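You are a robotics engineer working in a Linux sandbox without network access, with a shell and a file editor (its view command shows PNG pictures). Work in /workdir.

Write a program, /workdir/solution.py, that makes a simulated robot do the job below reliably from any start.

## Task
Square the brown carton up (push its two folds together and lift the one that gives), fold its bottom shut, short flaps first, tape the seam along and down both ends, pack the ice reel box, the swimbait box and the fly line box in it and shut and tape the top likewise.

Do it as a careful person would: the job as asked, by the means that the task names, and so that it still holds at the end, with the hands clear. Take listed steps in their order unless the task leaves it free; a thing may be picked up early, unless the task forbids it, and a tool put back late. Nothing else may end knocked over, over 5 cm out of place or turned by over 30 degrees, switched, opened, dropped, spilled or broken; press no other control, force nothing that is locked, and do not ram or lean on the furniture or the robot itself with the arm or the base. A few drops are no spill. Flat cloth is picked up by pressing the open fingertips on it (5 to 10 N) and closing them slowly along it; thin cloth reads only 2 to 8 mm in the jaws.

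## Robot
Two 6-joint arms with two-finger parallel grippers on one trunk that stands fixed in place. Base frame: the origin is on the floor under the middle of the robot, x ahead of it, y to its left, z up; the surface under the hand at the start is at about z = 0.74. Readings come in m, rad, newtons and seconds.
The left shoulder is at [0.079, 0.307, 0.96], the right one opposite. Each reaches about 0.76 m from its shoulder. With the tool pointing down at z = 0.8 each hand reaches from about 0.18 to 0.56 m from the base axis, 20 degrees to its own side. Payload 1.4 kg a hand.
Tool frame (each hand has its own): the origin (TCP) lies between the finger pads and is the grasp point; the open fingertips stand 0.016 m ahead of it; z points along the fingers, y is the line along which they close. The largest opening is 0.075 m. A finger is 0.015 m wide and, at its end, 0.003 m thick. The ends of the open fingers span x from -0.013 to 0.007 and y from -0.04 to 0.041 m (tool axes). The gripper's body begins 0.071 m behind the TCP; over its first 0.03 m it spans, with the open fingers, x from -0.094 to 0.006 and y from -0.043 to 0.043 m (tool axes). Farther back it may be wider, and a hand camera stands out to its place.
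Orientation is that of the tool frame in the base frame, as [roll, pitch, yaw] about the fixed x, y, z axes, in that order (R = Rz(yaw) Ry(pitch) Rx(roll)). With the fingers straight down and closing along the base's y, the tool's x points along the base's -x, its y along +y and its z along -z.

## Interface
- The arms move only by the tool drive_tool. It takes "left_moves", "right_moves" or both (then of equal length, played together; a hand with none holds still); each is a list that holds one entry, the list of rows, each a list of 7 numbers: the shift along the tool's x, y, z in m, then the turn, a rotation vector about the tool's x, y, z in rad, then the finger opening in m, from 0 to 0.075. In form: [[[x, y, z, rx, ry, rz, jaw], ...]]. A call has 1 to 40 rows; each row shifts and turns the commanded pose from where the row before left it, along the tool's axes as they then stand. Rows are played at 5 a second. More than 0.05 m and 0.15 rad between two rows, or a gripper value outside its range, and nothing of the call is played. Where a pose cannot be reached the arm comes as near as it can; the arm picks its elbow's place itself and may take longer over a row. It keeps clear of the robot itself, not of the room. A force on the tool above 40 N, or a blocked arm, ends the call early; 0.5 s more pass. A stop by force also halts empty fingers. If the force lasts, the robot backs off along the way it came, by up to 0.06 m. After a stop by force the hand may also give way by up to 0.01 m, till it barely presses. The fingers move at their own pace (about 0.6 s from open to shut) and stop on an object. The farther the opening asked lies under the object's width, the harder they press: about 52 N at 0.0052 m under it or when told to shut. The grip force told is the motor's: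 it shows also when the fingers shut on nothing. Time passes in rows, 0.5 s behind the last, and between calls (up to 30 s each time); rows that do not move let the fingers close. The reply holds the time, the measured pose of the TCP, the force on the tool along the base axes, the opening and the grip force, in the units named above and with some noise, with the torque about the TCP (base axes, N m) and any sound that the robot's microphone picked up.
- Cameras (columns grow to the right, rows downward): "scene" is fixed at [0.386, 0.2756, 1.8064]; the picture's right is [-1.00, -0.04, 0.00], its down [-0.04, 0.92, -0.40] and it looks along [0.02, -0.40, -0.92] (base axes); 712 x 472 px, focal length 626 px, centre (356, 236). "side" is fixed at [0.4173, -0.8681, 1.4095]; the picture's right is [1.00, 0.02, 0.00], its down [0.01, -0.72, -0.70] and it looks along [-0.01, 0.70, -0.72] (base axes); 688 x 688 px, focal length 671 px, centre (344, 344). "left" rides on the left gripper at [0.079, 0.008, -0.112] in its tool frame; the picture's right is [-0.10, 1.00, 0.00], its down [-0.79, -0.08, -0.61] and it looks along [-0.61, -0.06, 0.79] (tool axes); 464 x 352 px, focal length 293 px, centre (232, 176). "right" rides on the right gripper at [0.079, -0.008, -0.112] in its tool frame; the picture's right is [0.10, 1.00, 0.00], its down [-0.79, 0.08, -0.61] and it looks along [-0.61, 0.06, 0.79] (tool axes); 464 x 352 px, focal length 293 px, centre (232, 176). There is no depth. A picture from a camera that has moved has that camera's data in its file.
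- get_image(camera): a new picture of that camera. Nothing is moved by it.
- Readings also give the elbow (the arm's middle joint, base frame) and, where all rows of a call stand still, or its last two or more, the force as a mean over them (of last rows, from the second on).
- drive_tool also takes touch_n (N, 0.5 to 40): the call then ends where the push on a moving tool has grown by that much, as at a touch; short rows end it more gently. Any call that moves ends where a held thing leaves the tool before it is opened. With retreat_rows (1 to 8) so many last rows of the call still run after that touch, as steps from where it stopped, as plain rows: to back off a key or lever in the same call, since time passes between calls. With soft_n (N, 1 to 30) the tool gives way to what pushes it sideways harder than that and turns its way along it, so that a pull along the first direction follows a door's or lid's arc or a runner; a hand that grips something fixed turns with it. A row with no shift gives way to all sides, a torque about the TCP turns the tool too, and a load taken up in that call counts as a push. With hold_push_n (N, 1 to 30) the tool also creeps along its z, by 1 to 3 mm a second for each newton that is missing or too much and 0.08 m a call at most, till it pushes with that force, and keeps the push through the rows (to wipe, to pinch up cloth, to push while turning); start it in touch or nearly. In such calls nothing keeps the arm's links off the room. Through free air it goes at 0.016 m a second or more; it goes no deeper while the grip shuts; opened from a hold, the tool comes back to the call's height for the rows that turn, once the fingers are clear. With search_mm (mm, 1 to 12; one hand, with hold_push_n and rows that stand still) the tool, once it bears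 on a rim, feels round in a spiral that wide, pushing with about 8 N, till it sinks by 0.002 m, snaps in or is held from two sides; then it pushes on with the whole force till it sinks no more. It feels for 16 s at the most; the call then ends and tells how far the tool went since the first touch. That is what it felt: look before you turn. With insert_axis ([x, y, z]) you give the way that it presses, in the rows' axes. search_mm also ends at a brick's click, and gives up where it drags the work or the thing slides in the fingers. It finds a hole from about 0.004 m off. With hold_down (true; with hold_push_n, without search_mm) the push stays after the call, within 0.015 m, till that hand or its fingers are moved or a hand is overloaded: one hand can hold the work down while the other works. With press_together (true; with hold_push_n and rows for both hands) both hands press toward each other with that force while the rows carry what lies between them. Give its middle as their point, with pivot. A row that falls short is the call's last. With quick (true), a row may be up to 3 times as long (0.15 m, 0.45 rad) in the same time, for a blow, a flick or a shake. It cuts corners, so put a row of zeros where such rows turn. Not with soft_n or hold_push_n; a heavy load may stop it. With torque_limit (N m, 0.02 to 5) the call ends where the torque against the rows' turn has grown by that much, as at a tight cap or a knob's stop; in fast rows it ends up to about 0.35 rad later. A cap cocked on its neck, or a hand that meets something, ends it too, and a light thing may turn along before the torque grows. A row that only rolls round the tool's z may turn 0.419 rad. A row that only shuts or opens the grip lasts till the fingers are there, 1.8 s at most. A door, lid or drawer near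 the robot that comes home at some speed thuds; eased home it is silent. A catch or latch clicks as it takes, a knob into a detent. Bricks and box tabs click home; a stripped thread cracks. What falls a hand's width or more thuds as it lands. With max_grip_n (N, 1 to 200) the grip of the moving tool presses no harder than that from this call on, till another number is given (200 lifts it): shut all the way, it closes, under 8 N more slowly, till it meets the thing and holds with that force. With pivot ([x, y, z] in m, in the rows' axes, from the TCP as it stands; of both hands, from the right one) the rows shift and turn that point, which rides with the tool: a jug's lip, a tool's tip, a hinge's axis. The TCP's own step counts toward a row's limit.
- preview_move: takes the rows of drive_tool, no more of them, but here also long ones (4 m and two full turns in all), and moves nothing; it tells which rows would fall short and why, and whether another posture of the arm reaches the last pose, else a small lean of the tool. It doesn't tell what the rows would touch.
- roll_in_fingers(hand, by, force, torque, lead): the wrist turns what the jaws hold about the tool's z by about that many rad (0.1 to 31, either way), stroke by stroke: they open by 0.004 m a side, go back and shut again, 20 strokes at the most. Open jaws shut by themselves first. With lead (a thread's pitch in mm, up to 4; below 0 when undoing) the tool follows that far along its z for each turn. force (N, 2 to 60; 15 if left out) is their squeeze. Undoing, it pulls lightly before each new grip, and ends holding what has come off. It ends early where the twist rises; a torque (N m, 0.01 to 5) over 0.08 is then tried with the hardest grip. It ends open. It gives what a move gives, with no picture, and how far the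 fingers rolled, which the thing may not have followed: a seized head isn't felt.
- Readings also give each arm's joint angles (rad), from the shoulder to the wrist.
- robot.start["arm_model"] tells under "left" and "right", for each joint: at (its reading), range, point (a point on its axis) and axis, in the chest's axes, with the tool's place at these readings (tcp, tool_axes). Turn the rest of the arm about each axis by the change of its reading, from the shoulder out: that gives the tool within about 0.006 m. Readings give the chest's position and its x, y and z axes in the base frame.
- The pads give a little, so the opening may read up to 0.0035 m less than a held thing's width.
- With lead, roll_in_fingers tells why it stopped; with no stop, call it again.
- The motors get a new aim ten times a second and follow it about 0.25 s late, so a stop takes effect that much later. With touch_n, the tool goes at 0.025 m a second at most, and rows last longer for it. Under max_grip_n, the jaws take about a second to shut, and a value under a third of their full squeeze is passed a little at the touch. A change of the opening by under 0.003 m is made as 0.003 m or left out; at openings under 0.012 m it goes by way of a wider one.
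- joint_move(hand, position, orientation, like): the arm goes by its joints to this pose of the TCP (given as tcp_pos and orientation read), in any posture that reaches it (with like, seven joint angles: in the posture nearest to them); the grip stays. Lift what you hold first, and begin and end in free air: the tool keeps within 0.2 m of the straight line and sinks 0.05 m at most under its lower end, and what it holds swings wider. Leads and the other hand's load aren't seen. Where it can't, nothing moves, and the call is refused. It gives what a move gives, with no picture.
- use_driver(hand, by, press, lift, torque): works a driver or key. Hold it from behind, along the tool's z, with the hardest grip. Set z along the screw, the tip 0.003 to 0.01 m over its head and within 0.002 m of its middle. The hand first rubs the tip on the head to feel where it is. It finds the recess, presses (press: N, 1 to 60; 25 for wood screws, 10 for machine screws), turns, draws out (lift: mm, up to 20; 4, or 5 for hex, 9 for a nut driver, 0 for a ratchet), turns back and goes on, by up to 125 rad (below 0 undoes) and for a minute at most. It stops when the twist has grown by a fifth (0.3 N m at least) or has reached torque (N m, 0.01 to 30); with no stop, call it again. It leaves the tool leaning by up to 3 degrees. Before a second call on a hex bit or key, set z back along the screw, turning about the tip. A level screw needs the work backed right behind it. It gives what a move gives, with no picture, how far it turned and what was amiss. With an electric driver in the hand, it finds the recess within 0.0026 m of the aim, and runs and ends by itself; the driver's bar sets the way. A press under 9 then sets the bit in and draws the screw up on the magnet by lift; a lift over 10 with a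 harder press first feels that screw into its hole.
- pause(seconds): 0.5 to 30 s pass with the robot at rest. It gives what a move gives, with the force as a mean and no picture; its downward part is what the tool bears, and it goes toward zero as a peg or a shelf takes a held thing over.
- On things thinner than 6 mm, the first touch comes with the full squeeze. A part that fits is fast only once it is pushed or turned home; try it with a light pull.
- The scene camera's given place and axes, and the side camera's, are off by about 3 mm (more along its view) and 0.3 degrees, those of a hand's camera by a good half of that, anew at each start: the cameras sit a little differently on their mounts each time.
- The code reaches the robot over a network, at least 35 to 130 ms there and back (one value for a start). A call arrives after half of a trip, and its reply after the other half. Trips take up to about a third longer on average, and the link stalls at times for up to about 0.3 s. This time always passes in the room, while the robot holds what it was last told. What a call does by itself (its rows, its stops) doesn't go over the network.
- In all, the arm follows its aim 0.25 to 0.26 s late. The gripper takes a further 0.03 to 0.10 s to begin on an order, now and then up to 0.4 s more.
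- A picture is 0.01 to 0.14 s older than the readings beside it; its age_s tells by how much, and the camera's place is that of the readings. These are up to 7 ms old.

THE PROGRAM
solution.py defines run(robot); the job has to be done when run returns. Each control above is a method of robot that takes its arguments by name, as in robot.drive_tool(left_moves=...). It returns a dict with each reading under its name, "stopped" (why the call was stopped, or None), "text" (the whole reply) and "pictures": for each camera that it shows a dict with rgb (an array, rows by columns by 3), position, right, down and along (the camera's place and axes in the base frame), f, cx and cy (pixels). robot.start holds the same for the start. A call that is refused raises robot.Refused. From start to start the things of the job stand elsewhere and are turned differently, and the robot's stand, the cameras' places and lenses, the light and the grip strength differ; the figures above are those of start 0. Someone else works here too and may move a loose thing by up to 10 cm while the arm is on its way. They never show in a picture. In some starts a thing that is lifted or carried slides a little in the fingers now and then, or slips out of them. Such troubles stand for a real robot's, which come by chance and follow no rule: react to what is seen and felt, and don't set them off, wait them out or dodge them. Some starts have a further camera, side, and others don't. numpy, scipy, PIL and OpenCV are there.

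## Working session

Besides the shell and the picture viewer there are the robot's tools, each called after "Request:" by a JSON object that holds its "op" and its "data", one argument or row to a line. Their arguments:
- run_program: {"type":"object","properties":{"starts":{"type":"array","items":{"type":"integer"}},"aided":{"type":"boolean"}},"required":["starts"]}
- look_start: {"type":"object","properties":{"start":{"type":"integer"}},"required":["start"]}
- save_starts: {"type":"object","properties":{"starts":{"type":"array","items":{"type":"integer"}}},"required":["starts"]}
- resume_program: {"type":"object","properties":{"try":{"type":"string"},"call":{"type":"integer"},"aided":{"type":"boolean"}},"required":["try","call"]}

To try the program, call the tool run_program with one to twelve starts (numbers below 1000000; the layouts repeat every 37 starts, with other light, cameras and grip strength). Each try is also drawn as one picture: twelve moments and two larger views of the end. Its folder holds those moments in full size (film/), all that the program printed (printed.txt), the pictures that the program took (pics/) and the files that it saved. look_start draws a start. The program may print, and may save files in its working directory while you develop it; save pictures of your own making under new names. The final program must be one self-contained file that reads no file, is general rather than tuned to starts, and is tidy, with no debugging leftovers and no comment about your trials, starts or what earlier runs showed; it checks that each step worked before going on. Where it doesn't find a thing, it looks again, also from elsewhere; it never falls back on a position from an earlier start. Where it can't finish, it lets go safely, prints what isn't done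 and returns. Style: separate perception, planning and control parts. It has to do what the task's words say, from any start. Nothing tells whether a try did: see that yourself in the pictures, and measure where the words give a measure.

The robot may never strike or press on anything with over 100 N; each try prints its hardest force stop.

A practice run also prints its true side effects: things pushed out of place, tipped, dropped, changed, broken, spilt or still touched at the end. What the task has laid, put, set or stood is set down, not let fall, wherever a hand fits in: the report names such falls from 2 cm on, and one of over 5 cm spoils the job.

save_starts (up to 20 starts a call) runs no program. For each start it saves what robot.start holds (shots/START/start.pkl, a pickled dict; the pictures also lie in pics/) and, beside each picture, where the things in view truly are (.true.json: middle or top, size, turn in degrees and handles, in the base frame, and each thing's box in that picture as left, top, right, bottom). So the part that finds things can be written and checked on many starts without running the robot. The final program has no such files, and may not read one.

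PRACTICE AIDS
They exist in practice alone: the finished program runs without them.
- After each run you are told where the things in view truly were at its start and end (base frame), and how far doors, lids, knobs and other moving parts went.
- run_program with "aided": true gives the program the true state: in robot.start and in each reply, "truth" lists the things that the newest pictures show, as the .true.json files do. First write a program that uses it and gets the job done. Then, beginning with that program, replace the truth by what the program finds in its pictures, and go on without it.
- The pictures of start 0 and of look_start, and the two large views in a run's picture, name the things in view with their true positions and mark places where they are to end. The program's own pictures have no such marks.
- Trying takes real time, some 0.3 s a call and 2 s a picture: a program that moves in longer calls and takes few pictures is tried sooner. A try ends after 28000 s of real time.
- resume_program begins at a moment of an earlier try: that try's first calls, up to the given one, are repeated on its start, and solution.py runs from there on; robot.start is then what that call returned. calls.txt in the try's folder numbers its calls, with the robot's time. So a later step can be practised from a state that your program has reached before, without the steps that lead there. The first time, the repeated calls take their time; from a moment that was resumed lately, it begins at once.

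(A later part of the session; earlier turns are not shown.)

```bash
cd /workdir && cat src/70_job*
```

```text
# ----------------------------------------------------------------------------------------------
# Control: the job, step by step
# ----------------------------------------------------------------------------------------------

class Job:
    def __init__(self, robot):
        self.scene = Scene()
        self.rig = Rig(robot, self.scene)
        self.lookout = Lookout(self.rig)
        self.squaring_place = self.squaring_worth = self.gun_home = None
        self.taped, self.packed = False, {}

    def steps(self):
        return [("finding the things", self.survey),
                ("making room", self.make_room),
                ("laying the carton straight", self.lay_straight),
                ("squaring the carton up", self.square_up),
                ("standing the carton bottom up", self.stand_up),
                ("folding the bottom's short flaps", self.shut_shorts),
                ("folding the bottom's long flaps", self.shut_longs),
                ("taping the bottom", self.seal),
                ("turning the carton over", self.turn_over),
                *[("packing the " + name, functools.partial(self.pack, name)) for name in PACKING],
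                ("folding the top's short flaps", self.shut_shorts),
                ("folding the top's long flaps", self.shut_longs),
                ("taping the top", self.seal),
                ("putting the tape gun back", self.return_gun)]

    def achieve(self, done, act, attempts=4):
        """Act until a check is passed; after a mishap, back out and take stock before going on."""
        for _ in range(attempts):
            try:
                if done():
                    return
                act()
            except Mishap as mishap:
                print("trying again:", mishap)
                self.recover()
        if not done():
            raise Stuck("too many attempts have failed")

    def recover(self):
        for hand in HANDS:
            self.rig.withdraw(hand)
        self.rig.rest(*HANDS)
        views = self.lookout.views()
        for name in [CARTON, GUN, *ITEMS]:
            if name in self.rig.fallen:
                self.lookout.find_anew(name, views)
                self.rig.fallen.remove(name)
            elif name in self.scene.things:
                self.lookout.locate(name, views)

    def approach(self, name, goals, opening=None):
        """Bring hands to poses near a thing and look again. Gives the small shift that the new look asks for."""
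        before = self.scene.things[name].frame
        for hand, goal in goals.items():
            self.rig.travel(hand, goal, opening[hand] if isinstance(opening, dict) else opening)
        now = self.lookout.locate(name, self.lookout.views(*goals)).frame
        distance, angle = gap(before, now)
        if distance > 0.015 or angle > 6 * DEG:
            raise Mishap(f"the {name} is not where it was")
        return now @ inverse(before)

    def survey(self):
        self.lookout.survey()
        self.gun_home = self.scene.things[GUN].frame

    # Boxes

    def take(self, name, hand, grip):
        rig, box = self.rig, self.scene.things[name]
        tool = self.approach(name, {hand: shifted(box.frame @ grip, HOVER * Z)}, OPEN) @ box.frame @ grip
        rig.follow({hand: [shifted(tool, 0.03 * Z), tool]}, 0.08)
        rig.set_fingers(hand, 0, force=12, rows=6)
        if abs(rig.gap(hand) - width_in(box, grip) + 0.002) > 0.006:
            rig.set_fingers(hand, OPEN)
            raise Mishap(f"the grip has missed the {name}")
        rig.held[hand] = name, grip
        rig.follow({hand: [shifted(tool, 0.025 * Z)]}, 0.08)

    def transfer(self, name, goals):
        try:
            hand, grip, goal = plan_transfer(self.scene, name, goals)
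        except Mishap:
            return self.pull(name)
        self.take(name, hand, grip)
        self.rig.travel(hand, shifted(goal @ grip, 0.025 * Z))
        self.rig.follow({hand: [shifted(goal @ grip, -0.001 * Z)]}, 0.05)
        self.rig.release(hand)
        self.rig.set_fingers(hand, OPEN)
        self.scene.put(at(self.scene.things[name], goal))
        self.rig.follow({hand: [shifted(goal @ grip, HOVER * Z)]})
        self.lookout.locate(name, self.lookout.views(hand))

    def pull(self, name):
        stroke = plan_pull(self.scene, name)
        stroke = stroke.moved(self.approach(name, {stroke.hand: stroke.tools[0]}, 0))
        self.rig.play(stroke, speed=0.06)
        box = self.scene.things[name]
        self.scene.put(at(box, shifted(box.frame, stroke.tools[-1, :3, 3] - stroke.tools[0, :3, 3])))
        self.lookout.inspect(name, [stroke.hand])

    def make_room(self):
        scene = self.scene
        self.squaring_place, self.squaring_worth = plan_squaring_place(scene.without(*ITEMS))
        sweep = between(scene.carton.place() @ FLAT_MIDDLE, self.squaring_place @ FLAT_MIDDLE, np.linspace(0, 1, 6))
        packing = packing_places(scene.without(*ITEMS))[0]
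        needed = [WORK_AREA, Block(packing, (0.26, 0.19, 0.3))] + [Block(frame, np.add(FLAT_SIZE, 0.04)) for frame in sweep]

        def is_clear(name):
            box = scene.things[name]
            return min(block.distance(apply(box.frame, box.solids[0].rim(0, 0.02))).min() for block in needed) > -0.012

        for name in sorted(ITEMS, key=lambda name: -scene.things[name].frame[1, 3]):
            self.achieve(lambda: is_clear(name), lambda: self.transfer(name, parking_spots(scene, name, needed)))

    # The flat carton

    def lay_straight(self):
        def lies_straight():
            place, enough = self.scene.carton.place(), min(0.15, 0.7 * self.squaring_worth)
            distance, angle = gap(place, self.squaring_place)
            return (distance < 0.012 and angle < 3 * DEG or squaring_worths(self.scene, place[None])[0] > enough
                    and stand_up_worth(self.scene, place) > enough)

        self.achieve(lies_straight, self.slide, attempts=7)

    def slide(self):
        carton = self.scene.carton
        strokes, place = plan_slide(self.scene, self.squaring_place)
        shift = self.approach(CARTON, {stroke.hand: stroke.tools[0] for stroke in strokes}, 0)
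        self.rig.play(*[stroke.moved(shift) for stroke in strokes], speed=0.06)
        self.scene.put(at(carton, lying(shift @ place, FLAT)))
        self.lookout.locate(CARTON, self.lookout.views(*HANDS))

    def square_up(self):
        self.achieve(lambda: abs(self.scene.carton.lean) < 12 * DEG, self.square)

    def square(self):
        rig, carton = self.rig, self.scene.carton
        squaring = Squaring(carton.place(), carton.lean + SHUT)
        self.approach(CARTON, squaring.beside(0.035), {"left": 0, "right": OPEN})
        squaring.place = self.scene.carton.place()
        rig.follow({hand: [squaring.beside(0.015)[hand], tool] for hand, tool in squaring.beside(-0.006).items()}, 0.05)
        squaring.levels = {hand: np.clip(apply(rig.at(hand), point)[2] - TABLE, -0.006, 0.004)
                           for hand, point in (("left", TIP), ("right", PAD_EDGE))}
        rig.play(*squaring.lift(), speed=0.05)
        rig.follow({"right": [squaring.steady()]}, 0.04)
        rig.follow({"left": [squaring.prop(0.014, 0.01), squaring.prop(0.09, 0.12)]})
        rig.follow({"right": squaring.overbend()}, 0.04)
        rig.pause(8)
        rig.follow({"right": squaring.release()}, 0.06)
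        self.scene.put(Carton(-5 * DEG, frame=lying(squaring.place, 85 * DEG)))
        self.lookout.inspect(CARTON, HANDS)

    # Moving the carton

    def stand_up(self):
        self.achieve(lambda: self.scene.carton.stands(), lambda: self.pinch_carry(*plan_stand_up(self.scene)[1:]))

    def clasp(self, clasp, shift):
        self.rig.follow({clasp.hand: shift @ clasp.tools}, 0.06)
        self.rig.set_fingers(clasp.hand, clasp.shut, clasp.force, rows=5)
        if self.rig.gap(clasp.hand) < BOARD / 3:
            raise Mishap("the grip has missed the flap")

    def unclasp(self, clasp):
        self.rig.set_fingers(clasp.hand, min(max(clasp.opening, self.rig.gap(clasp.hand) + 0.02), OPEN), rows=3)

    def pinch_carry(self, hand, grip, hover, way):
        rig, carton = self.rig, self.scene.carton
        rig.make_way(hand, way @ grip)
        clasp = Clasp(hand, [carton.frame @ hover, carton.frame @ grip])
        self.clasp(clasp, self.approach(CARTON, {hand: clasp.tools[0]}, clasp.opening))
        rig.follow({hand: way[:-1] @ grip}, 0.08, 0.45)
        rig.follow({hand: way[-1:] @ grip}, 0.04)
        self.unclasp(clasp)
        self.scene.put(at(carton, way[-1]))
        rig.follow({hand: [way[-1] @ hover]})
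        self.lookout.inspect(CARTON)

    def squeeze_carry(self, strokes, goal):
        shift = self.approach(CARTON, {stroke.hand: stroke.tools[0] for stroke in strokes}, SPREAD)
        self.rig.play(*[stroke.moved(shift) for stroke in strokes], speed=0.06, spin=0.4)
        self.scene.put(at(self.scene.carton, shift @ goal))
        self.lookout.inspect(CARTON)

    def bring_to(self, places, distance=0.018, angle=6 * DEG):
        """Slide the standing carton to one of the first of these poses: by a free flap, or else by two walls."""
        scene, goals = self.scene, self.scene.carton.resting(places[:12])

        def is_there():
            scene.put(scene.carton.rightward())
            distances, angles = gap(scene.carton.frame, goals)
            return np.any((distances < distance) & (angles < angle))

        def slide():
            try:
                plan = plan_pinch(scene, goals, 0.002)[1:]
            except Mishap:
                return self.squeeze_carry(*plan_shove(scene, goals))
            self.pinch_carry(*plan)

        with contextlib.suppress(Stuck):
            self.achieve(is_there, slide, attempts=3)

    def turn_over(self):
        self.scene.put(self.scene.carton.other_end())
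        self.taped = False
        self.achieve(lambda: self.scene.carton.stands(), self.roll, attempts=6)

    def roll(self):
        scene = self.scene
        scene.put(scene.carton.rightward())
        try:
            plan = plan_roll(scene)
        except Mishap:
            self.bring_to(rolling_places(scene))
            plan = plan_roll(scene)
        self.squeeze_carry(*plan)

    # Flaps

    def shut_shorts(self):
        for index in SHORTS:
            self.achieve(lambda: self.scene.carton.upper[index] > FOLDED, lambda: self.fold(index))
            self.achieve(lambda: self.scene.carton.upper[index] > 82 * DEG, lambda: self.crease(index))

    def shut_longs(self):
        for index in LONGS:
            self.achieve(lambda: self.scene.carton.upper[index] > 35 * DEG, lambda: self.fold(index))

    def fold(self, index):
        self.bring_to(taping_places(self.scene))
        rig, fold = self.rig, plan_fold(self.scene, index)
        shift = self.approach(CARTON, fold.comes, 0)
        rig.play(*[stroke.moved(shift) for stroke in fold.strokes], speed=0.04, spin=0.4)
        rig.pause(4)
        back = int(SPRINGS_TO * len(fold.strokes[0].tools))
        rig.follow({stroke.hand: shift @ [*stroke.tools[:back - 1:-1], fold.leaves[stroke.hand]] for stroke in fold.strokes}, 0.06)
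        self.lookout.inspect_flaps(fold.strokes[0].hand, [index], SPRINGS_TO * BENDS[index])

    def crease(self, index):
        """Folded card springs back, so a short flap is pinched far down against its wall for a while."""
        self.bring_to(taping_places(self.scene))
        clasp = plan_straddle(self.scene, index)
        shift = self.approach(CARTON, {clasp.hand: clasp.tools[0]}, clasp.opening)
        self.clasp(clasp, shift)
        self.rig.pause(9)
        self.unclasp(clasp)
        self.rig.follow({clasp.hand: shift @ clasp.tools[::-1]}, 0.08)
        self.lookout.inspect_flaps(clasp.hand, [index], SHUT)

    # The tape gun

    def take_gun(self, grip):
        rig, gun = self.rig, self.scene.things[GUN]
        tool = self.approach(GUN, {"right": shifted(gun.frame @ grip, GUN_HOVER * Z)}, GUN_OPENING) @ gun.frame @ grip
        rig.follow({"right": [shifted(tool, 0.03 * Z), tool]}, 0.08, still=1)
        rig.set_fingers("right", 0, rows=5)
        if abs(rig.gap("right") - 0.022) > 0.004:
            rig.set_fingers("right", GUN_OPENING)
            raise Mishap("the grip has missed the " + GUN)
        rig.held["right"] = GUN, grip
        rig.follow({"right": [tool, shifted(tool, 0.03 * Z)]}, 0.06)

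    def lay_gun(self, goal):
        rig, tool = self.rig, goal @ self.rig.held["right"][1]
        rig.travel("right", shifted(tool, 0.03 * Z))
        rig.follow({"right": [tool]}, 0.04)
        rig.release("right")
        rig.follow({"right": [tool]}, 0.04)
        rig.set_fingers("right", GUN_OPENING)
        self.scene.put(at(self.scene.things[GUN], goal))
        rig.follow({"right": [shifted(tool, GUN_HOVER * Z)]})
        self.lookout.locate(GUN, self.lookout.views("right"))

    def shift_gun(self, goals):
        grip, goal = plan_gun_shift(self.scene, goals)
        self.take_gun(grip)
        self.lay_gun(goal)

    def fetch_gun(self, grip):
        """The grip for taping is mostly out of reach, so the gun is first laid down turned."""
        scene = self.scene
        self.achieve(lambda: gun_worth(scene, scene.things[GUN].frame, grip)[0] > 2 * LEAST,
                     lambda: self.shift_gun(gun_stands(scene, self.gun_home, grip)))
        self.take_gun(grip)

    def return_gun(self):
        def is_home():
            distance, angle = gap(self.scene.things[GUN].frame, self.gun_home)
            return distance < 0.03 and angle < 18 * DEG

        self.achieve(is_home, lambda: self.shift_gun(gun_spots(self.scene, around(self.gun_home, 0.016, 12 * DEG), 0.003)[::5]))
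        self.rig.rest(*HANDS)

    # Taping

    def seal(self):
        self.achieve(lambda: self.taped, self.tape)

    def tape(self):
        self.bring_to(taping_places(self.scene))
        rig, taping = self.rig, Taping(self.scene)
        self.fetch_gun(taping.grip)
        rig.travel("right", shifted(taping.stroke("start").tools[0], 0.04 * Z))
        taping = Taping(self.scene, [self.lookout.inspect_load("right", "left")])
        rig.follow({"right": taping.stroke("start").tools[:1]}, 0.06)
        self.begin_strip(taping)
        self.end_strip(taping)
        self.taped = True
        self.lay_gun(gun_stands(self.scene, self.gun_home, taping.grip)[0])
        self.taped = self.lookout.inspect_tape()

    def begin_strip(self, taping):
        """The left hand shuts the long flaps and holds them till the tape is up one end and over the corner."""
        rig = self.rig
        self.approach(CARTON, {"left": taping.pressed(0, [OVER_FLAPS], [0]).tools[0]}, OPEN)
        for opening, height, push in ((OPEN, 0.04, 0), (0.06, 0.028, 5), (0.04, 0.013, 10), (HOLD_OPENING, 0, HOLD_PUSHES[0])):
            rig.openings["left"] = opening
            rig.play(taping.pressed(0, [height], [push]), speed=0.04, still=1)
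        if taping.left_over_top(0, rig.at("left")) > 0.01:
            raise Mishap("the long flaps do not shut")
        self.scene.put(self.scene.carton.folded(range(4), SHUT))
        leaving = taping.pressed(0, [0, OVER_FLAPS], [0, 0])
        rig.heard.clear()
        rig.play(taping.stroke("start"), speed=0.035, still=2)
        if "rip" not in "".join(rig.heard):
            raise Mishap("the tape has not taken hold")
        self.lookout.glance(CARTON, self.lookout.views("left"))
        rig.play(taping.stroke("corner"), speed=0.035)
        rig.play(leaving, speed=0.08)
        self.lookout.glance(CARTON, self.lookout.views("left"))
        rig.rest("left")

    def end_strip(self, taping):
        rig = self.rig
        rig.play(taping.stroke("seam"), speed=0.04)
        rig.travel("left", taping.pressed(1, [OVER_TOP], [0]).tools[0], HOLD_OPENING)
        self.lookout.glance(CARTON, self.lookout.views("left"))
        rig.play(taping.pressed(1, [0, 0], [0, HOLD_PUSHES[1]]), speed=0.05)
        rig.play(*taping.backed("end"), speed=0.03)
        rig.play(*taping.backed("cut"), speed=0.03, spin=0.25)
        rig.play(taping.pressed(1, [0, OVER_TOP], [0, 0]), speed=0.08)
        rig.rest("left")

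    # Packing

    def pack(self, name):
        self.achieve(lambda: name in self.packed, lambda: self.put_in(name), attempts=6)

    def put_in(self, name):
        rig, scene = self.rig, self.scene
        self.bring_to(packing_places(scene), 0.025, 10 * DEG)
        try:
            _, hand, grip, way = plan_packing(scene, name)
        except Mishap:
            return self.transfer(name, parking_spots(scene, name, []))
        self.take(name, hand, grip)
        shift = self.approach(CARTON, {hand: way[0] @ grip})
        rig.follow({hand: shift @ way @ grip}, 0.06)
        rig.release(hand)
        rig.set_fingers(hand, rig.gap(hand) + 0.008)
        rig.follow({hand: shift @ way[::-1] @ grip}, 0.08)
        box = scene.things[name]
        scene.put(at(box, shift @ way[-1]))
        self.lookout.inspect_flaps(hand)
        box = self.lookout.locate(name, self.lookout.views(hand))
        self.packed[name] = inverse(scene.carton.frame) @ scene.things.pop(name).frame


def run(robot):
    job = Job(robot)
    for name, step in job.steps():
        step()
```

```bash
cd /workdir && cat src/44_plan_flaps* src/43_plan_flat* src/62_lookout*; cat dev/wrap.py dev/mk.sh dev/log.sh; cat exp/q3.py
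```

```text
# ----------------------------------------------------------------------------------------------
# Planning: folding flaps. The carton is light and slides, so flaps are pressed from above or pinched
# ----------------------------------------------------------------------------------------------

TIP_HEEL, TIP_TOE, SLANT = vec(-0.013, 0, 0.016), vec(0.007, 0, 0.016), vec(-0.034, 0, -0.015)
PINCH_OPENING, STRADDLE, SPREAD = 0.03, 0.06, 0.04
CREASE_MOMENT, SQUEEZE = 1.9, 6
BENDS, SPRINGS_TO, FOLDED = vec(108, 108, 83, 83) * DEG, 0.58, 48 * DEG


def both_fingers(opening):
    finger = FINGER_BALLS + (0, opening / 2, 0, 0)
    return np.vstack([finger, finger * (1, -1, 1, 1)])


def pinches(carton, flaps=range(4)):
    """Tool poses in the carton's frame that pinch an upper flap, poses clear of it to come from, and their worth."""
    turn, camera, along, depth, rising = grid(np.arange(-70, 71, 10) * DEG, vec(-1, 1), np.linspace(-1, 1, 7),
                                              vec(0, 0.012), vec(0, 1))
    axes = tool_axes(swung(-X, Y, turn), camera[:, None] * swung(Y, X, turn))
    fingers = both_fingers(PINCH_OPENING)
    alone, grips, hovers, scores = at(carton, pose()), [], [], []
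    for index in flaps:
        board = carton.solids[3 * index + 1]
        spots = depth[:, None] * X + along[:, None] * (board.half[1] - 0.022) * Y
        back = unit(1.5 * rising[:, None] * X - axes[:, :, 2])
        ways = board.frame @ placed(TIP, axes, spots + np.arange(0, 0.101, 0.01)[:, None, None] * back)
        clear = clearance(moved_balls(ways, fingers), [alone.hull()]) > 0.012
        room = np.minimum(clearance(moved_balls(ways[:6], fingers), alone.without_flap(index)).min(axis=0),
                          clearance(moved_balls(ways[0], PALM_BALLS), alone.blocks()))
        grips.append(ways[0])
        hovers.append(ways[clear.argmax(axis=0), np.arange(len(axes))])
        scores.append(clear[-1] * np.minimum(PER_METRE * room + 0.05, AMPLE) - 0.03 * np.abs(along) - 2 * depth)
    grips, hovers, scores = map(np.concatenate, (grips, hovers, scores))
    return grips[scores > 0.1], hovers[scores > 0.1], scores[scores > 0.1]


def flatness(angle):
    """From 0 for an upright flap to 1 for one that is flat enough to be pressed from above."""
    return np.clip(angle / (50 * DEG), 0, 1)


def on_flap(side, angle, axes, along, hooked):
    """The pose that sets the shut fingertips on a flap's face or, hooked, their slanted back on its free edge."""
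    out, face = swung(Z, -side, angle), swung(side, Z, angle)
    nearer = -np.sign(axes[..., 1] @ (face + Z))[..., None] * Y
    point = np.where(hooked[..., None], SLANT + 0.010 * nearer + 0.4 * flatness(angle) * (TIP_HEEL - SLANT), TIP)
    spot = crease(side) + np.where(hooked, FLAP, FLAP - 0.024)[..., None] * out + along[..., None] * cross(Z, side)
    sunk = np.max([dot(point - corner - 0.003 * nearer, face @ axes) for corner in (TIP_HEEL, TIP_TOE)], axis=0)
    return placed(point, axes, spot + (BOARD / 2 + np.maximum(sunk, 0))[..., None] * face)


class Clasp:
    """A hand's way to a hold on the carton, its opening on that way, and to what it then shuts, how hard."""

    def __init__(self, hand, tools, astride=False):
        self.hand, self.tools = hand, np.asarray(tools)
        self.opening, self.shut, self.force = (STRADDLE, 0.026, 15) if astride else (PINCH_OPENING, 0, 200)


def plan_straddle(scene, index):
    """A way down astride an end wall, with one finger outside it and the other on its folded flap."""
    carton, side = scene.carton, SIDES[index]
    seat, across = carton.seat(index), cross(Z, side)
    tilt, camera, along = grid(np.arange(-45, 46, 3) * DEG, vec(-1, 1), np.arange(-0.03, 0.031, 0.01))
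    axes = tool_axes(swung(-Z, across, tilt), camera[:, None] * across)
    spots = crease(side) - 0.015 * side + along[:, None] * across
    over, high, low = (seat @ placed(TIP, axes, spots + height * Z) for height in (0.095, 0.05, -0.037))
    beside = [block for k in LONGS for block in carton.blocks()[3 * k:3 * k + 2]] + scene.blocks(CARTON)
    ways, scores = [], []
    for hand in HANDS:
        outward = cross(unit((seat[:3, 3] - ARM_BASE[hand]) * (1, 1, 0)), Z)
        ways.append(np.array([placed(TIP, rot(18 * DEG * outward) @ over[:, :3, :3], apply(over, TIP)), high, low]))
        scores.append(worth(hand, ways[-1], STRADDLE, beside) - np.abs(along))
    hand, k = best(np.array(scores), "crease a short flap")
    return Clasp(HANDS[hand], ways[hand][:, k], astride=True)


def backings(scene, index, hand):
    """Candidate ways that set the shut fingertips on the middle of a wall, just under its flap; and their worth."""
    carton, side, axes = scene.carton, SIDES[index], attitudes(range(20, 91, 10), 20)
    axes = axes[-axes[:, :, 2] @ side > 0.35]
    tools = shifted(on_flap(side, 0, axes, np.zeros(len(axes)), np.zeros(len(axes), bool)), -0.068 * Z)
    ways = carton.seat(index) @ np.array([shifted(tools, 0.03 * side), tools])
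    body = clearance(arm_balls(hand, ways[1], 0)[:, FINGERS.stop:], [carton.hull()])
    return ways, worth(hand, ways, 0, scene.blocks(CARTON) + [TABLE_BLOCK], score=PER_METRE * body)


def folding_forces(outward, length, angles, tools, hooked):
    """The forces that bend a crease of this length, square to the finger's slant or to the flap, whichever touch."""
    slant = tools[:, :3, :3] @ (SLANT - TIP_HEEL)
    slope = np.arctan2(slant[:, 2], -slant @ outward) if hooked else SHUT
    on_edge = np.clip((SHUT - angles - slope) / (15 * DEG) + 0.5, 0, 1) * hooked
    lean = np.minimum(slope, SHUT - angles)
    lever = (FLAP - 0.024 * (1 - on_edge)) * np.sin(lean + angles)
    return -(CREASE_MOMENT * length * (1 + 0.25 * angles) / lever)[:, None] * swung(Z, outward, lean)


class Fold:
    """One hand pushes a flap over while the other backs the wall opposite. Both come from and leave to free poses."""

    def __init__(self, strokes, comes, leaves):
        self.strokes, self.comes, self.leaves = strokes, comes, leaves


def fold_with(scene, index, hand):
    carton, side, holder = scene.carton, SIDES[index], OTHER[hand]
    seat, axes = carton.seat(index), attitudes(range(10, 81, 10), 20)
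    back = axes @ (SLANT - TIP_HEEL)
    hooks, pushes = (back[:, 2] > 0.014) & (-back @ side > 0.02), (-axes[:, :, 2] @ side > 0.3) & (index in SHORTS)
    pick, along, rise = grid(np.flatnonzero(hooks | pushes), vec(-0.14, 0, 0.14) * span(side), vec(0, 30) * DEG)

    def way(angles, k=slice(None)):
        turns = [rot(rise[k][..., None] * np.clip(angle / DEG - 40, 0, 50) / 50 * cross(side, Z)) for angle in angles]
        return seat @ np.array([on_flap(side, angle, turn @ axes[pick[k]], along[k], ~pushes[pick[k]])
                                for angle, turn in zip(angles, turns)])

    def clear_of(angle, k=slice(None)):
        outward = 0.03 * seat[:3, :3] @ side + 0.06 * np.sin(angle) * Z
        return shifted(way([angle], k)[0], np.where(pushes[pick[k], None], outward, 0.04 * Z))

    first, last = carton.upper[index], BENDS[index]
    angles = np.linspace(first, last, 5)
    folding = np.concatenate([[clear_of(first), clear_of(SPRINGS_TO * last)], way(angles)])
    others = [block for block in carton.without_flap(index) if block.frame[2, 3] > seat[2, 3] - 0.01]
    score = worth(hand, folding, 0, scene.blocks(CARTON) + others, slack=0.002)
    for tool, angle in zip(folding[2:], angles):
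        body = arm_balls(hand, tool[score > 0], 0)[:, PALM.start:]
        score[score > 0] = np.minimum(score[score > 0], PER_METRE * clearance(body, moved(seat, [flap(side, angle)])))
    backing, hold = backings(scene, index ^ 1, holder)
    picks, score = best_pair({hand: folding, holder: backing[[0, 0] + [1] * len(angles)]},
                             {hand: score - np.abs(along) / 2 - rise / 50, holder: hold},
                             dict.fromkeys(HANDS, 0), "fold a flap", count=70)
    angles = np.append(first, np.linspace(first, last, 13))
    tools = way(angles, picks[hand])
    forces = folding_forces(seat[:3, :3] @ side, span(side), angles, tools, not pushes[pick[picks[hand]]])
    forces[0] = 0
    (comes, leaves), (hover, back) = folding[:2, picks[hand]], backing[:, picks[holder]]
    return Fold([Stroke(hand, tools, forces, worth=score),
                 Stroke(holder, [back] * len(angles), -forces * (1, 1, 0))],
                {hand: comes, holder: hover}, {hand: leaves, holder: hover})


def plan_fold(scene, index):
    return best_plan(functools.partial(fold_with, scene, index), HANDS, lambda fold: fold.strokes[0].worth)


# ----------------------------------------------------------------------------------------------
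# Planning: sliding the flat carton and squaring it up. A place is the middle of the wall that it lies on
# ----------------------------------------------------------------------------------------------

FOLD, SHORT_WALL = INSIDE[0] / 2, INSIDE[1]
FLAT_MIDDLE, FLAT_SIZE = pose((SHORT_WALL / 2, 0, 0.006)), (0.372, 0.255, 0.012)
PAD_EDGE = vec(-0.003, -OPEN / 2, 0.016)
TABLE_FRICTION = 0.38
NOTCH, OVERBENT = 0.008, 139 * DEG


def flat_room(scene, places):
    """How far a flat carton at these places is from other things, and its walls from the table's edge."""
    rim = Block(FLAT_MIDDLE, FLAT_SIZE).rim(0, 0.03)
    points = apply(places, rim[rim[:, 2] > 0.006])
    room = clearance(with_radii(points, np.zeros(points.shape[-2])), scene.blocks(CARTON))
    walls = apply(places, np.column_stack(grid((-FOLD, FOLD + SHORT_WALL), (-0.02, 0.02), [0])))
    return room, scene.inland(walls).min(axis=-1)


def pressed_along(hand, axes, spots, push):
    """A stroke in which the fingertips come down on something, slide it through these spots and let go."""
    pulls = TABLE_FRICTION * push * unit(np.gradient(spots, axis=0) + 1e-9) - push * Z
    spots = np.vstack([spots[0] + 0.03 * Z, spots[0], spots[0], spots, spots[-1], spots[-1], spots[-1] + 0.03 * Z])
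    forces = np.vstack([np.zeros((2, 3)), -push * Z, pulls, -push * Z, np.zeros((2, 3))])
    return Stroke(hand, placed(TIP, axes, spots), forces)


def plan_slide(scene, goal):
    """Strokes in which both hands press on the flat carton and slide it toward a place; and how far it gets."""
    start, axes, plans = scene.carton.place(), attitudes(range(0, 46, 15), 30), []
    for share, order in itertools.product((1, 0.6, 0.35), (HANDS, HANDS[::-1])):
        places = between(start @ FLAT_MIDDLE, goal @ FLAT_MIDDLE, np.linspace(0, share, 9)) @ inverse(FLAT_MIDDLE)
        pick, inset = grid(np.arange(len(axes)), vec(0, 0.04))
        spots, tools, scores = {}, {}, {}
        for hand, end in zip(order, (-1, 1)):
            along = SHORT_WALL / 2 + end * (0.15 - inset)
            spots[hand] = apply(places, along[:, None] * X + 0.009 * Z)
            tools[hand] = placed(TIP, axes[pick], spots[hand][::4])
            scores[hand] = worth(hand, np.concatenate([tools[hand], shifted(tools[hand][::2], 0.03 * Z)]), 0,
                                 scene.blocks(CARTON)) - inset
            palms = arm_balls(hand, tools[hand][0], 0)[:, PALM.start:]
            scores[hand] = np.minimum(scores[hand], PER_METRE * clearance(palms, [TABLE_BLOCK]) - 0.3)
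        try:
            chosen, score = best_pair(tools, scores, dict.fromkeys(HANDS, 0), "slide the carton")
        except Mishap:
            continue
        strokes = [pressed_along(hand, axes[pick[chosen[hand]]], spots[hand][:, chosen[hand]], 9) for hand in HANDS]
        plans.append((min(score, 0.2) + 0.15 * share, strokes, places[-1]))
        if score > 0.15:
            break
    if not plans:
        raise Mishap("the arms find no way to slide the carton")
    return max(plans, key=lambda plan: plan[0])[1:]


class Squaring:
    """The left hand props one fold; a pad of the open right hand pushes the other fold and swings it up and over."""

    def __init__(self, place, opened):
        self.place, self.opened = place, opened
        self.levels = dict.fromkeys(HANDS, 0.0)

    def prop(self, back, height):
        axes = tool_axes(swung(-Z, X, 35 * DEG), -Y)
        return self.place @ placed(TIP, axes, vec(-FOLD - back, 0, self.levels["left"] + height))

    def pad(self, angle, out, up, tilt=20):
        """The pad's edge at an offset from the fold, as that stands with the walls opened by this angle."""
        spot = FOLD * X + SHORT_WALL * swung(X, Z, angle) + vec(out, 0, self.levels["right"] + up)
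        return self.place @ placed(PAD_EDGE, tool_axes(swung(-Z, -X, tilt * DEG), -Y), spot)

    def beside(self, height):
        """Both hands a little outside the folds of the flat carton."""
        return {"left": self.prop(0.02, height), "right": self.pad(0, 0.018, height)}

    def lift(self):
        """Both hands' strokes, from beside the folds till the walls stand upright."""
        angles = vec(0, 0, 0, 6, 10, 15, 22, 30, 40, 50, 60, 70, 80, 90) * DEG
        angles = np.maximum(angles, self.opened)
        squeeze = np.interp(angles / DEG, (6, 10, 15, 22, 30, 50), (26, 14, 6, 4, 2, 0))
        squeeze *= np.append((0, 0.15), np.ones(len(angles) - 2))
        pads = np.array([self.pad(angle, -0.006, NOTCH - SHORT_WALL * np.sin(FLAT)) for angle in angles])
        props = [self.prop(0.02, 0.001), self.prop(0.004, 0.001)] + [self.prop(0.004, 0)] * (len(pads) + 1)
        pads = np.concatenate([[self.pad(angles[0], 0.018, NOTCH - SHORT_WALL * np.sin(FLAT))] * 3, pads])
        squeeze = np.append(np.zeros(3), squeeze)[:, None]
        down = 8 * (np.arange(len(pads)) > 1)[:, None] * Z
        toward = unit(apply(self.place, -FOLD * X) - apply(pads, PAD_EDGE))
        return [Stroke("left", props, 0.85 * squeeze * self.place[:3, 0] - down),
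                Stroke("right", pads, squeeze * toward, PAD_EDGE)]

    def steady(self):
        """The right hand takes the upper corner between its fingers."""
        return self.pad(88 * DEG, -0.002, BOARD - 0.024)

    def overbend(self):
        """The creases spring back, so the corner is taken far beyond upright."""
        return [self.pad(angle, -0.002, BOARD - 0.012, 8) for angle in np.linspace(93 * DEG, OVERBENT, 8)]

    def release(self):
        back = [self.pad(angle * DEG, -0.002, BOARD - 0.009, 8) for angle in (135, 120, 105, 95, 85, 75)]
        return back + [self.pad(75 * DEG, 0.01, 0.04, 8)]

    def worth(self, blocks):
        """The worth of squaring at each of a stack of places."""
        left = [self.prop(0.02, 0.004), self.prop(0.06, 0.12)]
        right = [self.pad(0, 0.018, 0.004), self.pad(SHUT, 0, 0), self.pad(OVERBENT, 0, 0, 8)]
        return worth("right", right, OPEN, blocks, score=worth("left", left, 0, blocks))


# ----------------------------------------------------------------------------------------------
# Control: taking pictures and keeping the scene up to date
# ----------------------------------------------------------------------------------------------

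SEARCH_SPOTS = (("right", 0.43, -0.5), ("left", 0.45, 0.2), ("left", 0.62, 0.1), ("right", 0.45, -0.2),
< truncated lines 263-380 >
...elf.scene.carton.upper
        self.glance(CARTON, self.views(hand), scene.carton.folded(flaps, angle))
        scene.put(scene.carton.changed(upper=before))
        frame = scene.carton.rightward().frame
        points = apply(frame, np.column_stack(grid((-0.11, 0, 0.11), (-0.07, 0.07), [LID])))
        views = [self.look(eye, points, facing=unit(Z - 0.7 * SIDE[eye] * frame[:3, 0]), distance=0.27)
                 for eye in (hand, OTHER[hand]) if eye not in self.rig.held] + self.views()
        carton, hiding = self.locate(CARTON, views, scene.carton.folded(flaps, angle)), scene.hiding(CARTON)
        for index in (*flaps, *LONGS, *(SHORTS if carton.upper[list(LONGS)].max() < 20 * DEG else ())):
            carton = with_flap_read(views, carton, index, hiding)
        scene.put(refined(views, carton, hiding, NARROWING[2:]).thing)

    def inspect_tape(self):
        carton, views = self.scene.carton, []
        for hand, end in (("right", X), ("left", -X)):
            points = apply(carton.frame, [ON_END * end + LID * Z, ON_END * end - 0.01 * Z, LID * Z])
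            views.append(self.look(hand, points, facing=carton.frame[:3, :3] @ unit(end + 0.6 * Z), distance=0.26))
        self.locate(CARTON, views + self.views())
        return True



# ======================= development wrapper (not part of the program) =======================
import pickle, sys, types, glob, time, traceback, os, builtins
np.set_printoptions(precision=3, suppress=True, linewidth=220)
class Dev:
    truth = {}; fresh = (); calls = 0; clock = 0; log = None; job = None; nview = 0
def dlog(*a):
    print(f'[{Dev.calls} {Dev.clock:.0f}s]', *a, file=Dev.log, flush=True)
class Spy:
    def __init__(s, robot):
        s.robot = robot; s.start = robot.start; s.Refused = robot.Refused; s.note(robot.start)
        if NO_SIDE and 'side' in s.start.get('pictures', {}):
            s.start = dict(s.start); s.start['pictures'] = {k: v for k, v in s.start['pictures'].items() if k != 'side'}
    def note(s, r):
        Dev.clock = r.get('clock', Dev.clock)
        for t in r.get('truth') or []:
            n = t['name'].replace('red ', ''); o = Dev.truth.get(n)
            if o and (n in ITEMS or n == GUN) and n not in [v[0] for v in (Dev.job.rig.held.values() if Dev.job else ())] and (np.linalg.norm(np.subtract(t['centre'], o['centre'])) > .004 or abs(t['yaw'] - o['yaw']) > 3):
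                dlog('   MOVED', n, o['centre'], o['yaw'], '->', t['centre'], t['yaw'], t['tilt'])
        for t in r.get('truth') or []: Dev.truth[t['name'].replace('brown carton ', '').replace('red ', '')] = t
        Dev.fresh = [t['name'].replace('brown carton ', '').replace('red ', '') for t in r.get('truth') or []]
    def __getattr__(s, name):
        def call(**kw):
            r = getattr(s.robot, name)(**kw); Dev.calls += 1; s.note(r)
            if name != 'get_image':
                ex = [l for l in r['text'].split('\n') if l and not l.startswith(('left_', 'right_', 'clock', 'chest', 'left joints', 'right joints', 'stops so far'))]
                if ex: dlog('   !', ex)
            return r
        return call
def state():
    T = Dev.truth
    if 'brown carton' not in T: return ''
    g = lambda n: (f"{T[n]['now']:.0f}" + ('' if n in Dev.fresh else '?')) if n in T else '-'
    c = T['brown carton']
    return f"w{g('right wall')} b " + ' '.join(g(n + ' bottom flap') for n in ('left', 'right', 'front', 'back')) + ' t ' + ' '.join(g(n + ' top flap') for n in ('left', 'right', 'front', 'back')) + f" @{c['centre'][0]:.3f},{c['centre'][1]:.3f},{c['centre'][2]:.3f} y{c['yaw']:.0f} t{c['tilt']:.0f}"
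def xyy(f): return f"({f[0,3]:.3f},{f[1,3]:.3f},{f[2,3]:.3f},{heading(f[:3,0])/DEG:.0f})"
def error(thing):
    T = Dev.truth
    if thing.name not in T: return 'no truth'
    t = T[thing.name]; stale = '' if thing.name in Dev.fresh else '(stale)'
    if thing.name == CARTON:
        mine = [thing.blocks()[k].frame[:3, 3] for k in (6, 9)]
        e = min((m - t['centre'] for m in mine), key=np.linalg.norm)
        ax = np.array(T['front bottom flap']['axis']) if 'front bottom flap' in T else swung(X, Y, t['yaw'] * DEG)
        return f"err{(1000*e).round(1)} {wrap(heading(thing.frame[:3,0])-heading(ax),np.pi)/DEG:+.1f}d lean{thing.lean/DEG:.1f} up{(thing.upper/DEG).round()} {stale} {state()}"
    return f"err{(1000*(thing.frame[:3,3]-t['centre'])).round(1)} {wrap(heading(thing.frame[:3,0])-t['yaw']*DEG,2*np.pi if thing.name==GUN else np.pi)/DEG:+.1f}d tilt{t['tilt']} {stale}"
def caller(skip=('follow', 'play', 'f', 'travel', 'look', 'rest', 'make_way')):
    f = sys._getframe(2); names = []
    while f and f.f_code.co_name in skip: names.append(f.f_code.co_name); f = f.f_back
    return f'{f.f_code.co_name}:{f.f_lineno}' + ('>travel' if 'travel' in names else '')
def patch(cls, name, after):
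    old = getattr(cls, name)
    def f(s, *a, **k):
        r = old(s, *a, **k); after(s, r, *a, **k); return r
    setattr(cls, name, f)
def true_blocks():
    out = {}
    for n, t in Dev.truth.items():
        if 'pivot' in t:
            c, a = np.array(t['centre']), unit(np.array(t['axis'], float)); o = c - t['pivot']; o = unit(o - a * (o @ a))
            short = n.split()[0] in ('left', 'right')
            size = (FLAP, (0.143 if short else 0.213), BOARD) if 'flap' in n else ((0.15, 0.0934, BOARD) if short else (0.22, 0.101, BOARD))
            out[''.join(w[0] for w in n.split()) + ('' if n in Dev.fresh else '?')] = Block(pose(c, np.column_stack([o, a, cross(o, a)])), size)
        elif n in ITEMS and t['tilt'] < 10: out[n[:3]] = Block(upright(vec(*t['centre']), t['yaw'] * DEG), ITEMS[n][1])
        elif n == GUN and t['tilt'] < 10:
            for k, b in enumerate(moved(upright(vec(*t['centre']), t['yaw'] * DEG), tape_gun().solids)): out[f'gun{min(k,2)}' + "'" * (k - 2)] = b
    out['table'] = TABLE_BLOCK
    return out
def contacts(rig, h, near=.003):
    balls = rig.balls(h); o = ''
    for n, b in true_blocks().items():
        if h in rig.held and n[:3] in rig.held[h][0]: continue
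        d = b.distance(balls[:, :3]) - balls[:, 3]
        for g, sl in (('f', FINGERS), ('P', PALM), ('L', LINKS), ('H', slice(59, None))):
            if len(d[sl]) and d[sl].min() < near: k = d[sl].argmin(); o += f" {g}{k % 15 if g == 'f' else k}:{n}{1000*d[sl].min():+.0f}"
    return o
def after_follow(s, r, paths, *a, **k):
    o = caller()
    for h in paths:
        d = inverse(s.sent[h]) @ read_pose(s.reading, h)
        o += f" | {h[0]}{s.at(h)[:3,3]} e{(1000*(read_pose(s.reading,h)[:3,3]-s.sent[h][:3,3])).round()} {np.linalg.norm(rotvec_of(d))/DEG:.1f}d F{s.force(h).round()} g{1000*s.gap(h):.0f}{contacts(s, h)}"
        if h in s.held and s.held[h][0] in Dev.fresh:
            n, g = s.held[h]; f = s.at(h) @ inverse(g); o += f" held{(1000 * (np.array(Dev.truth[n]['centre']) - f[:3, 3]) @ s.at(h)[:3, :3]).round()}"
    dlog(o, '' if 'travel' in o else state())
patch(Rig, 'follow', after_follow)
_follow = Rig.follow
def f(s, paths, *a, **k):
    who = caller().split(':')[0]; n = len(next(iter(paths.values())))
    if who not in SPLIT.split(',') or n < 4 or 'travel' in caller(): return _follow(s, paths, *a, **k)
    for i in range(0, n, 2):
        r = _follow(s, {h: p[i:i + 2] for h, p in paths.items()}, *a, **k)
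        if KEEP_VIEWS:
            c = 'side' if 'side' in s.calibration.cameras else 'scene'
            cv2.imwrite(f'snap_{Dev.calls:04d}.png', np.asarray(s.robot.get_image(camera=c)['pictures'][c]['rgb'], np.uint8)[..., ::-1])
    return r
Rig.follow = f
patch(Rig, 'set_fingers', lambda s, r, h, *a, **k: dlog('fingers', h, f"{1000*s.gap(h):.1f}mm {s.reading[h+'_gripper_force']}N"))
patch(Rig, 'pause', lambda s, r, *a: dlog('pause', a, state()))
patch(Lookout, 'locate', lambda s, r, name, views, *a: dlog('LOC', name, xyy(r.frame), [v.camera[:2] for v in views], error(r)))
patch(Lookout, 'search', lambda s, r, thing, *a: dlog('FOUND', r.name, xyy(r.frame), error(r)))
patch(Lookout, 'inspect_flaps', lambda s, r, *a: dlog('FLAPS', xyy(s.scene.carton.frame), error(s.scene.carton)))
patch(Calibration, 'fit', lambda s, r, *a: dlog('CAL', r.hits, r.shown, (s.values[:12] / DEG).round(1), error(r.thing)))
_view_init = View.__init__
def view_init(s, camera, picture, calibration, arms):
    _view_init(s, camera, picture, calibration, arms)
    s.recipe = (int(np.asarray(picture['rgb'], np.int64).sum()), {k: v for k, v in picture.items() if k != 'rgb'}, [np.float32(a) for a in arms])
View.__init__ = view_init
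def keep(kind, *what):
    with open('fits.pkl', 'ab') as h: Dump(h).dump((Dev.calls, kind, dict(Dev.truth), *what))
_refined = refined
def after_load(s, g, hand, *a):
    n = s.rig.held[hand][0]; t = Dev.truth.get(n); f = s.scene.things[n].frame; o = ''
    if t:
        o = f"err{(1000*(f[:3,3]-t['centre']) @ f[:3,:3]).round(1)}"
        if n == GUN: o += f" handle{(1000*(apply(f,HANDLE)-t['handles'][0]) @ f[:3,:3]).round(1)}"
    dlog('LOAD', n, g[:3, 3].round(4), g[:3, 2].round(3), o, '' if n in Dev.fresh else '(stale)')
patch(Lookout, 'inspect_load', after_load)
def refined(views, thing, *a):
    fit = _refined(views, thing, *a)
    if sys._getframe(1).f_code.co_name in ('glance', '<genexpr>', 'inspect_flaps', 'inspect_load') and sys._getframe(2).f_code.co_name != 'find':
        dlog('   fit', thing.name, fit.hits, fit.shown, f'{fit.share:.2f}'); keep('refined', views, thing, a, fit.thing)
    return fit
_find = find
def find(views, thing, *a):
    fit = _find(views, thing, *a); dlog('   find', thing.name, fit.hits, fit.shown, f'{fit.share:.2f}', len(views)); keep('find', views, thing, a, fit.thing); return fit
class Dump(pickle.Pickler):
    def persistent_id(s, o):
        if isinstance(o, Spy): return 'robot'
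        if isinstance(o, View): return ('view', o.camera, o.frame, *o.recipe)
        if isinstance(o, (type, types.FunctionType)) and globals().get(o.__name__) is o: return o.__name__
    def reducer_override(s, o):
        if globals().get(type(o).__name__) is type(o) and hasattr(o, '__dict__') and type(o).__module__ == Dev.__module__: return (object.__new__, (type(o),), o.__dict__)
        return NotImplemented
def dump(o, f):
    with open(f, 'wb') as h: Dump(h).dump(o)
    np.savetxt(f[:-3] + 'key', state_key(o[0].rig.reading))
def state_key(r): return vec(r['clock'] / 1000, *r['left_tcp_pos'], *r['right_tcp_pos'], *r['left_joint angles'], *r['right_joint angles'])
def undump(f, robot=None):
    class U(pickle.Unpickler):
        def persistent_load(s, p): return robot if p == 'robot' else globals()[p]
    return U(open(f, 'rb')).load()
def run(robot):
    Dev.log = open('log.txt', 'w'); spy = Spy(robot); first = 0; t0 = time.time()
    if robot.start['clock'] > 0:
        f = os.environ.get('STATE') or RESUME
        if not f.endswith('pkl'):
            f = min(glob.glob('/workdir/runs/*/state_*.key'), key=lambda p: np.abs(np.loadtxt(p) - state_key(robot.start)).sum())[:-3] + 'pkl'
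            print('state', f[14:], np.abs(np.loadtxt(f[:-3] + 'key') - state_key(robot.start)).sum().round(3))
        job, first, Dev.calls, Dev.truth = undump(f, spy); job.rig.reading = robot.start if 'left_tcp_pos' in robot.start else job.rig.reading
        Dev.fresh = (); job.rig.__dict__.setdefault('fallen', set())
    else: job = Job(spy)
    Dev.job = job
    for k, (name, step) in enumerate(job.steps()):
        if k < first: continue
        if k >= STOP_BEFORE: break
        job.rig.pause(0.5); dump((job, k, Dev.calls, Dev.truth), f'state_{k}.pkl'); dlog('=====', k, name, f'real={time.time()-t0:.0f}')
        try: step()
        except Exception:
            traceback.print_exc(file=Dev.log); print('FAILED', k, name, traceback.format_exc()[-150:]); return
    job.rig.pause(0.5); dump((job, k + (k < STOP_BEFORE), Dev.calls, Dev.truth), f'state_{k + (k < STOP_BEFORE)}.pkl')
    print(f'end call {Dev.calls} t={Dev.clock:.0f} real={time.time()-t0:.0f}', state())
_print = builtins.print
def print(*a, **k):
    _print(*a, **k)
    if 'file' not in k and Dev.log: _print('PRINT', *a, file=Dev.log, flush=True)
def revive(robot, f):
    """For experiments at any call: the job of an earlier state, with the hands where they are now."""
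    Dev.log = open('log.txt', 'w'); spy = Spy(robot)
    job, _, _, truth = undump('/workdir/runs/' + f, spy); Dev.truth = {**truth, **Dev.truth}; Dev.job = job; rig = job.rig; rig.__dict__.setdefault("fallen", set())
    rig.reading = robot.start if 'left_tcp_pos' in robot.start else spy.pause(seconds=.5)
    rig.sent = {h: read_pose(rig.reading, h) for h in HANDS}
    rig.openings = {h: 0 if rig.reading[h + '_gripper_force'] > 2 else min(rig.gap(h), OPEN) for h in HANDS}
    return job
#!/bin/bash
# mk.sh [KEY=value ...] : development build.  RESUME=runs/x/state_k.pkl STOP=n NO_SIDE=1 KEEP=1 EXTRA=file
cd /workdir; RESUME=; STOP=99; NO_SIDE=0; KEEP=0; EXTRA=; SPLIT=; for a in "$@"; do eval "$a"; done
{ cat src/*.py; echo "RESUME='/workdir/$RESUME';STOP_BEFORE=$STOP;NO_SIDE=$NO_SIDE;KEEP_VIEWS=$KEEP;SPLIT='$SPLIT'"; cat dev/wrap.py $EXTRA; } > solution.py; python3 -c "import ast;ast.parse(open('solution.py').read())"
#!/bin/bash
# log.sh RUN [from-step] [pattern] : the log without travels and fits
f=$(ls -d /workdir/runs/$1*)/log.txt
grep -vE '>travel|   fit |LOC (tape|ice|fly|swim)' $f | awk -v k="===== ${2:-}" 'index($0,k)||k=="===== "{p=1} p' | grep -E "${3:-.}" | sed -E 's/ +/ /g; s/\[ /[/g; s/ \]/]/g; s/([0-9])\.( |\])/\1\2/g; s/brown carton/C/; s/0\.([0-9]{3})/.\1/g; s/-0( |\])/0\1/g'"; s/'//g" | cut -c1-${W:-230}
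def run(robot):
    job = revive(robot, '057_start7/state_8.pkl'); rig, scene = job.rig, job.scene
    sign = 1
    for name, opening, tilt, about, push in (('flat', 0, 0, X, 6), ('y+30', 0, 30, Y, 6), ('y-30', 0, -30, Y, 6), ('x30', 0, 30, X, 6), ('open y+30', .04, 30, Y, 6), ('open flat', .04, 0, Y, 6), ('y+10', 0, 10, Y, 6), ('y+30 light', 0, 30, Y, 2.5)):
        c = job.lookout.locate(CARTON, job.lookout.views('right'))
        top = c.frame[:3, 3] + LID * Z
        base_axes = tool_axes(-Z + 0 * swung(X, Y, np.arange(0, 360, 10) * DEG), swung(X, Y, np.arange(0, 360, 10) * DEG)) @ rot(tilt * DEG * about)
        pts = np.where(base_axes[:, 2:, 0] > 0.01, TIP_HEEL, np.where(base_axes[:, 2:, 0] < -0.01, TIP_TOE, TIP))
        way = sign * 0.03 * c.frame[:3, 0]; sign = -sign
        tools = [placed(pts, base_axes, p) for p in (top + .03 * Z, top, top + way)]
        sc = worth('right', tools, opening, scene.blocks(CARTON)); k = sc.argmax()
        dlog('####', name, f'{sc[k]:.2f}', 'point', pts[k], 'way', way)
        if sc[k] < .02: continue
        h, a, b = (t[k] for t in tools)
        rig.travel('right', h, opening)
        rig.play(Stroke('right', [a, a], [0 * Z, -push * Z], pts[k]), speed=.04, still=1)
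        rig.play(Stroke('right', [b], [-push * Z + .38 * push * unit(way)], pts[k]), speed=.03, still=1)
        rig.play(Stroke('right', [b, shifted(b, .03 * Z)]), speed=.06)
```

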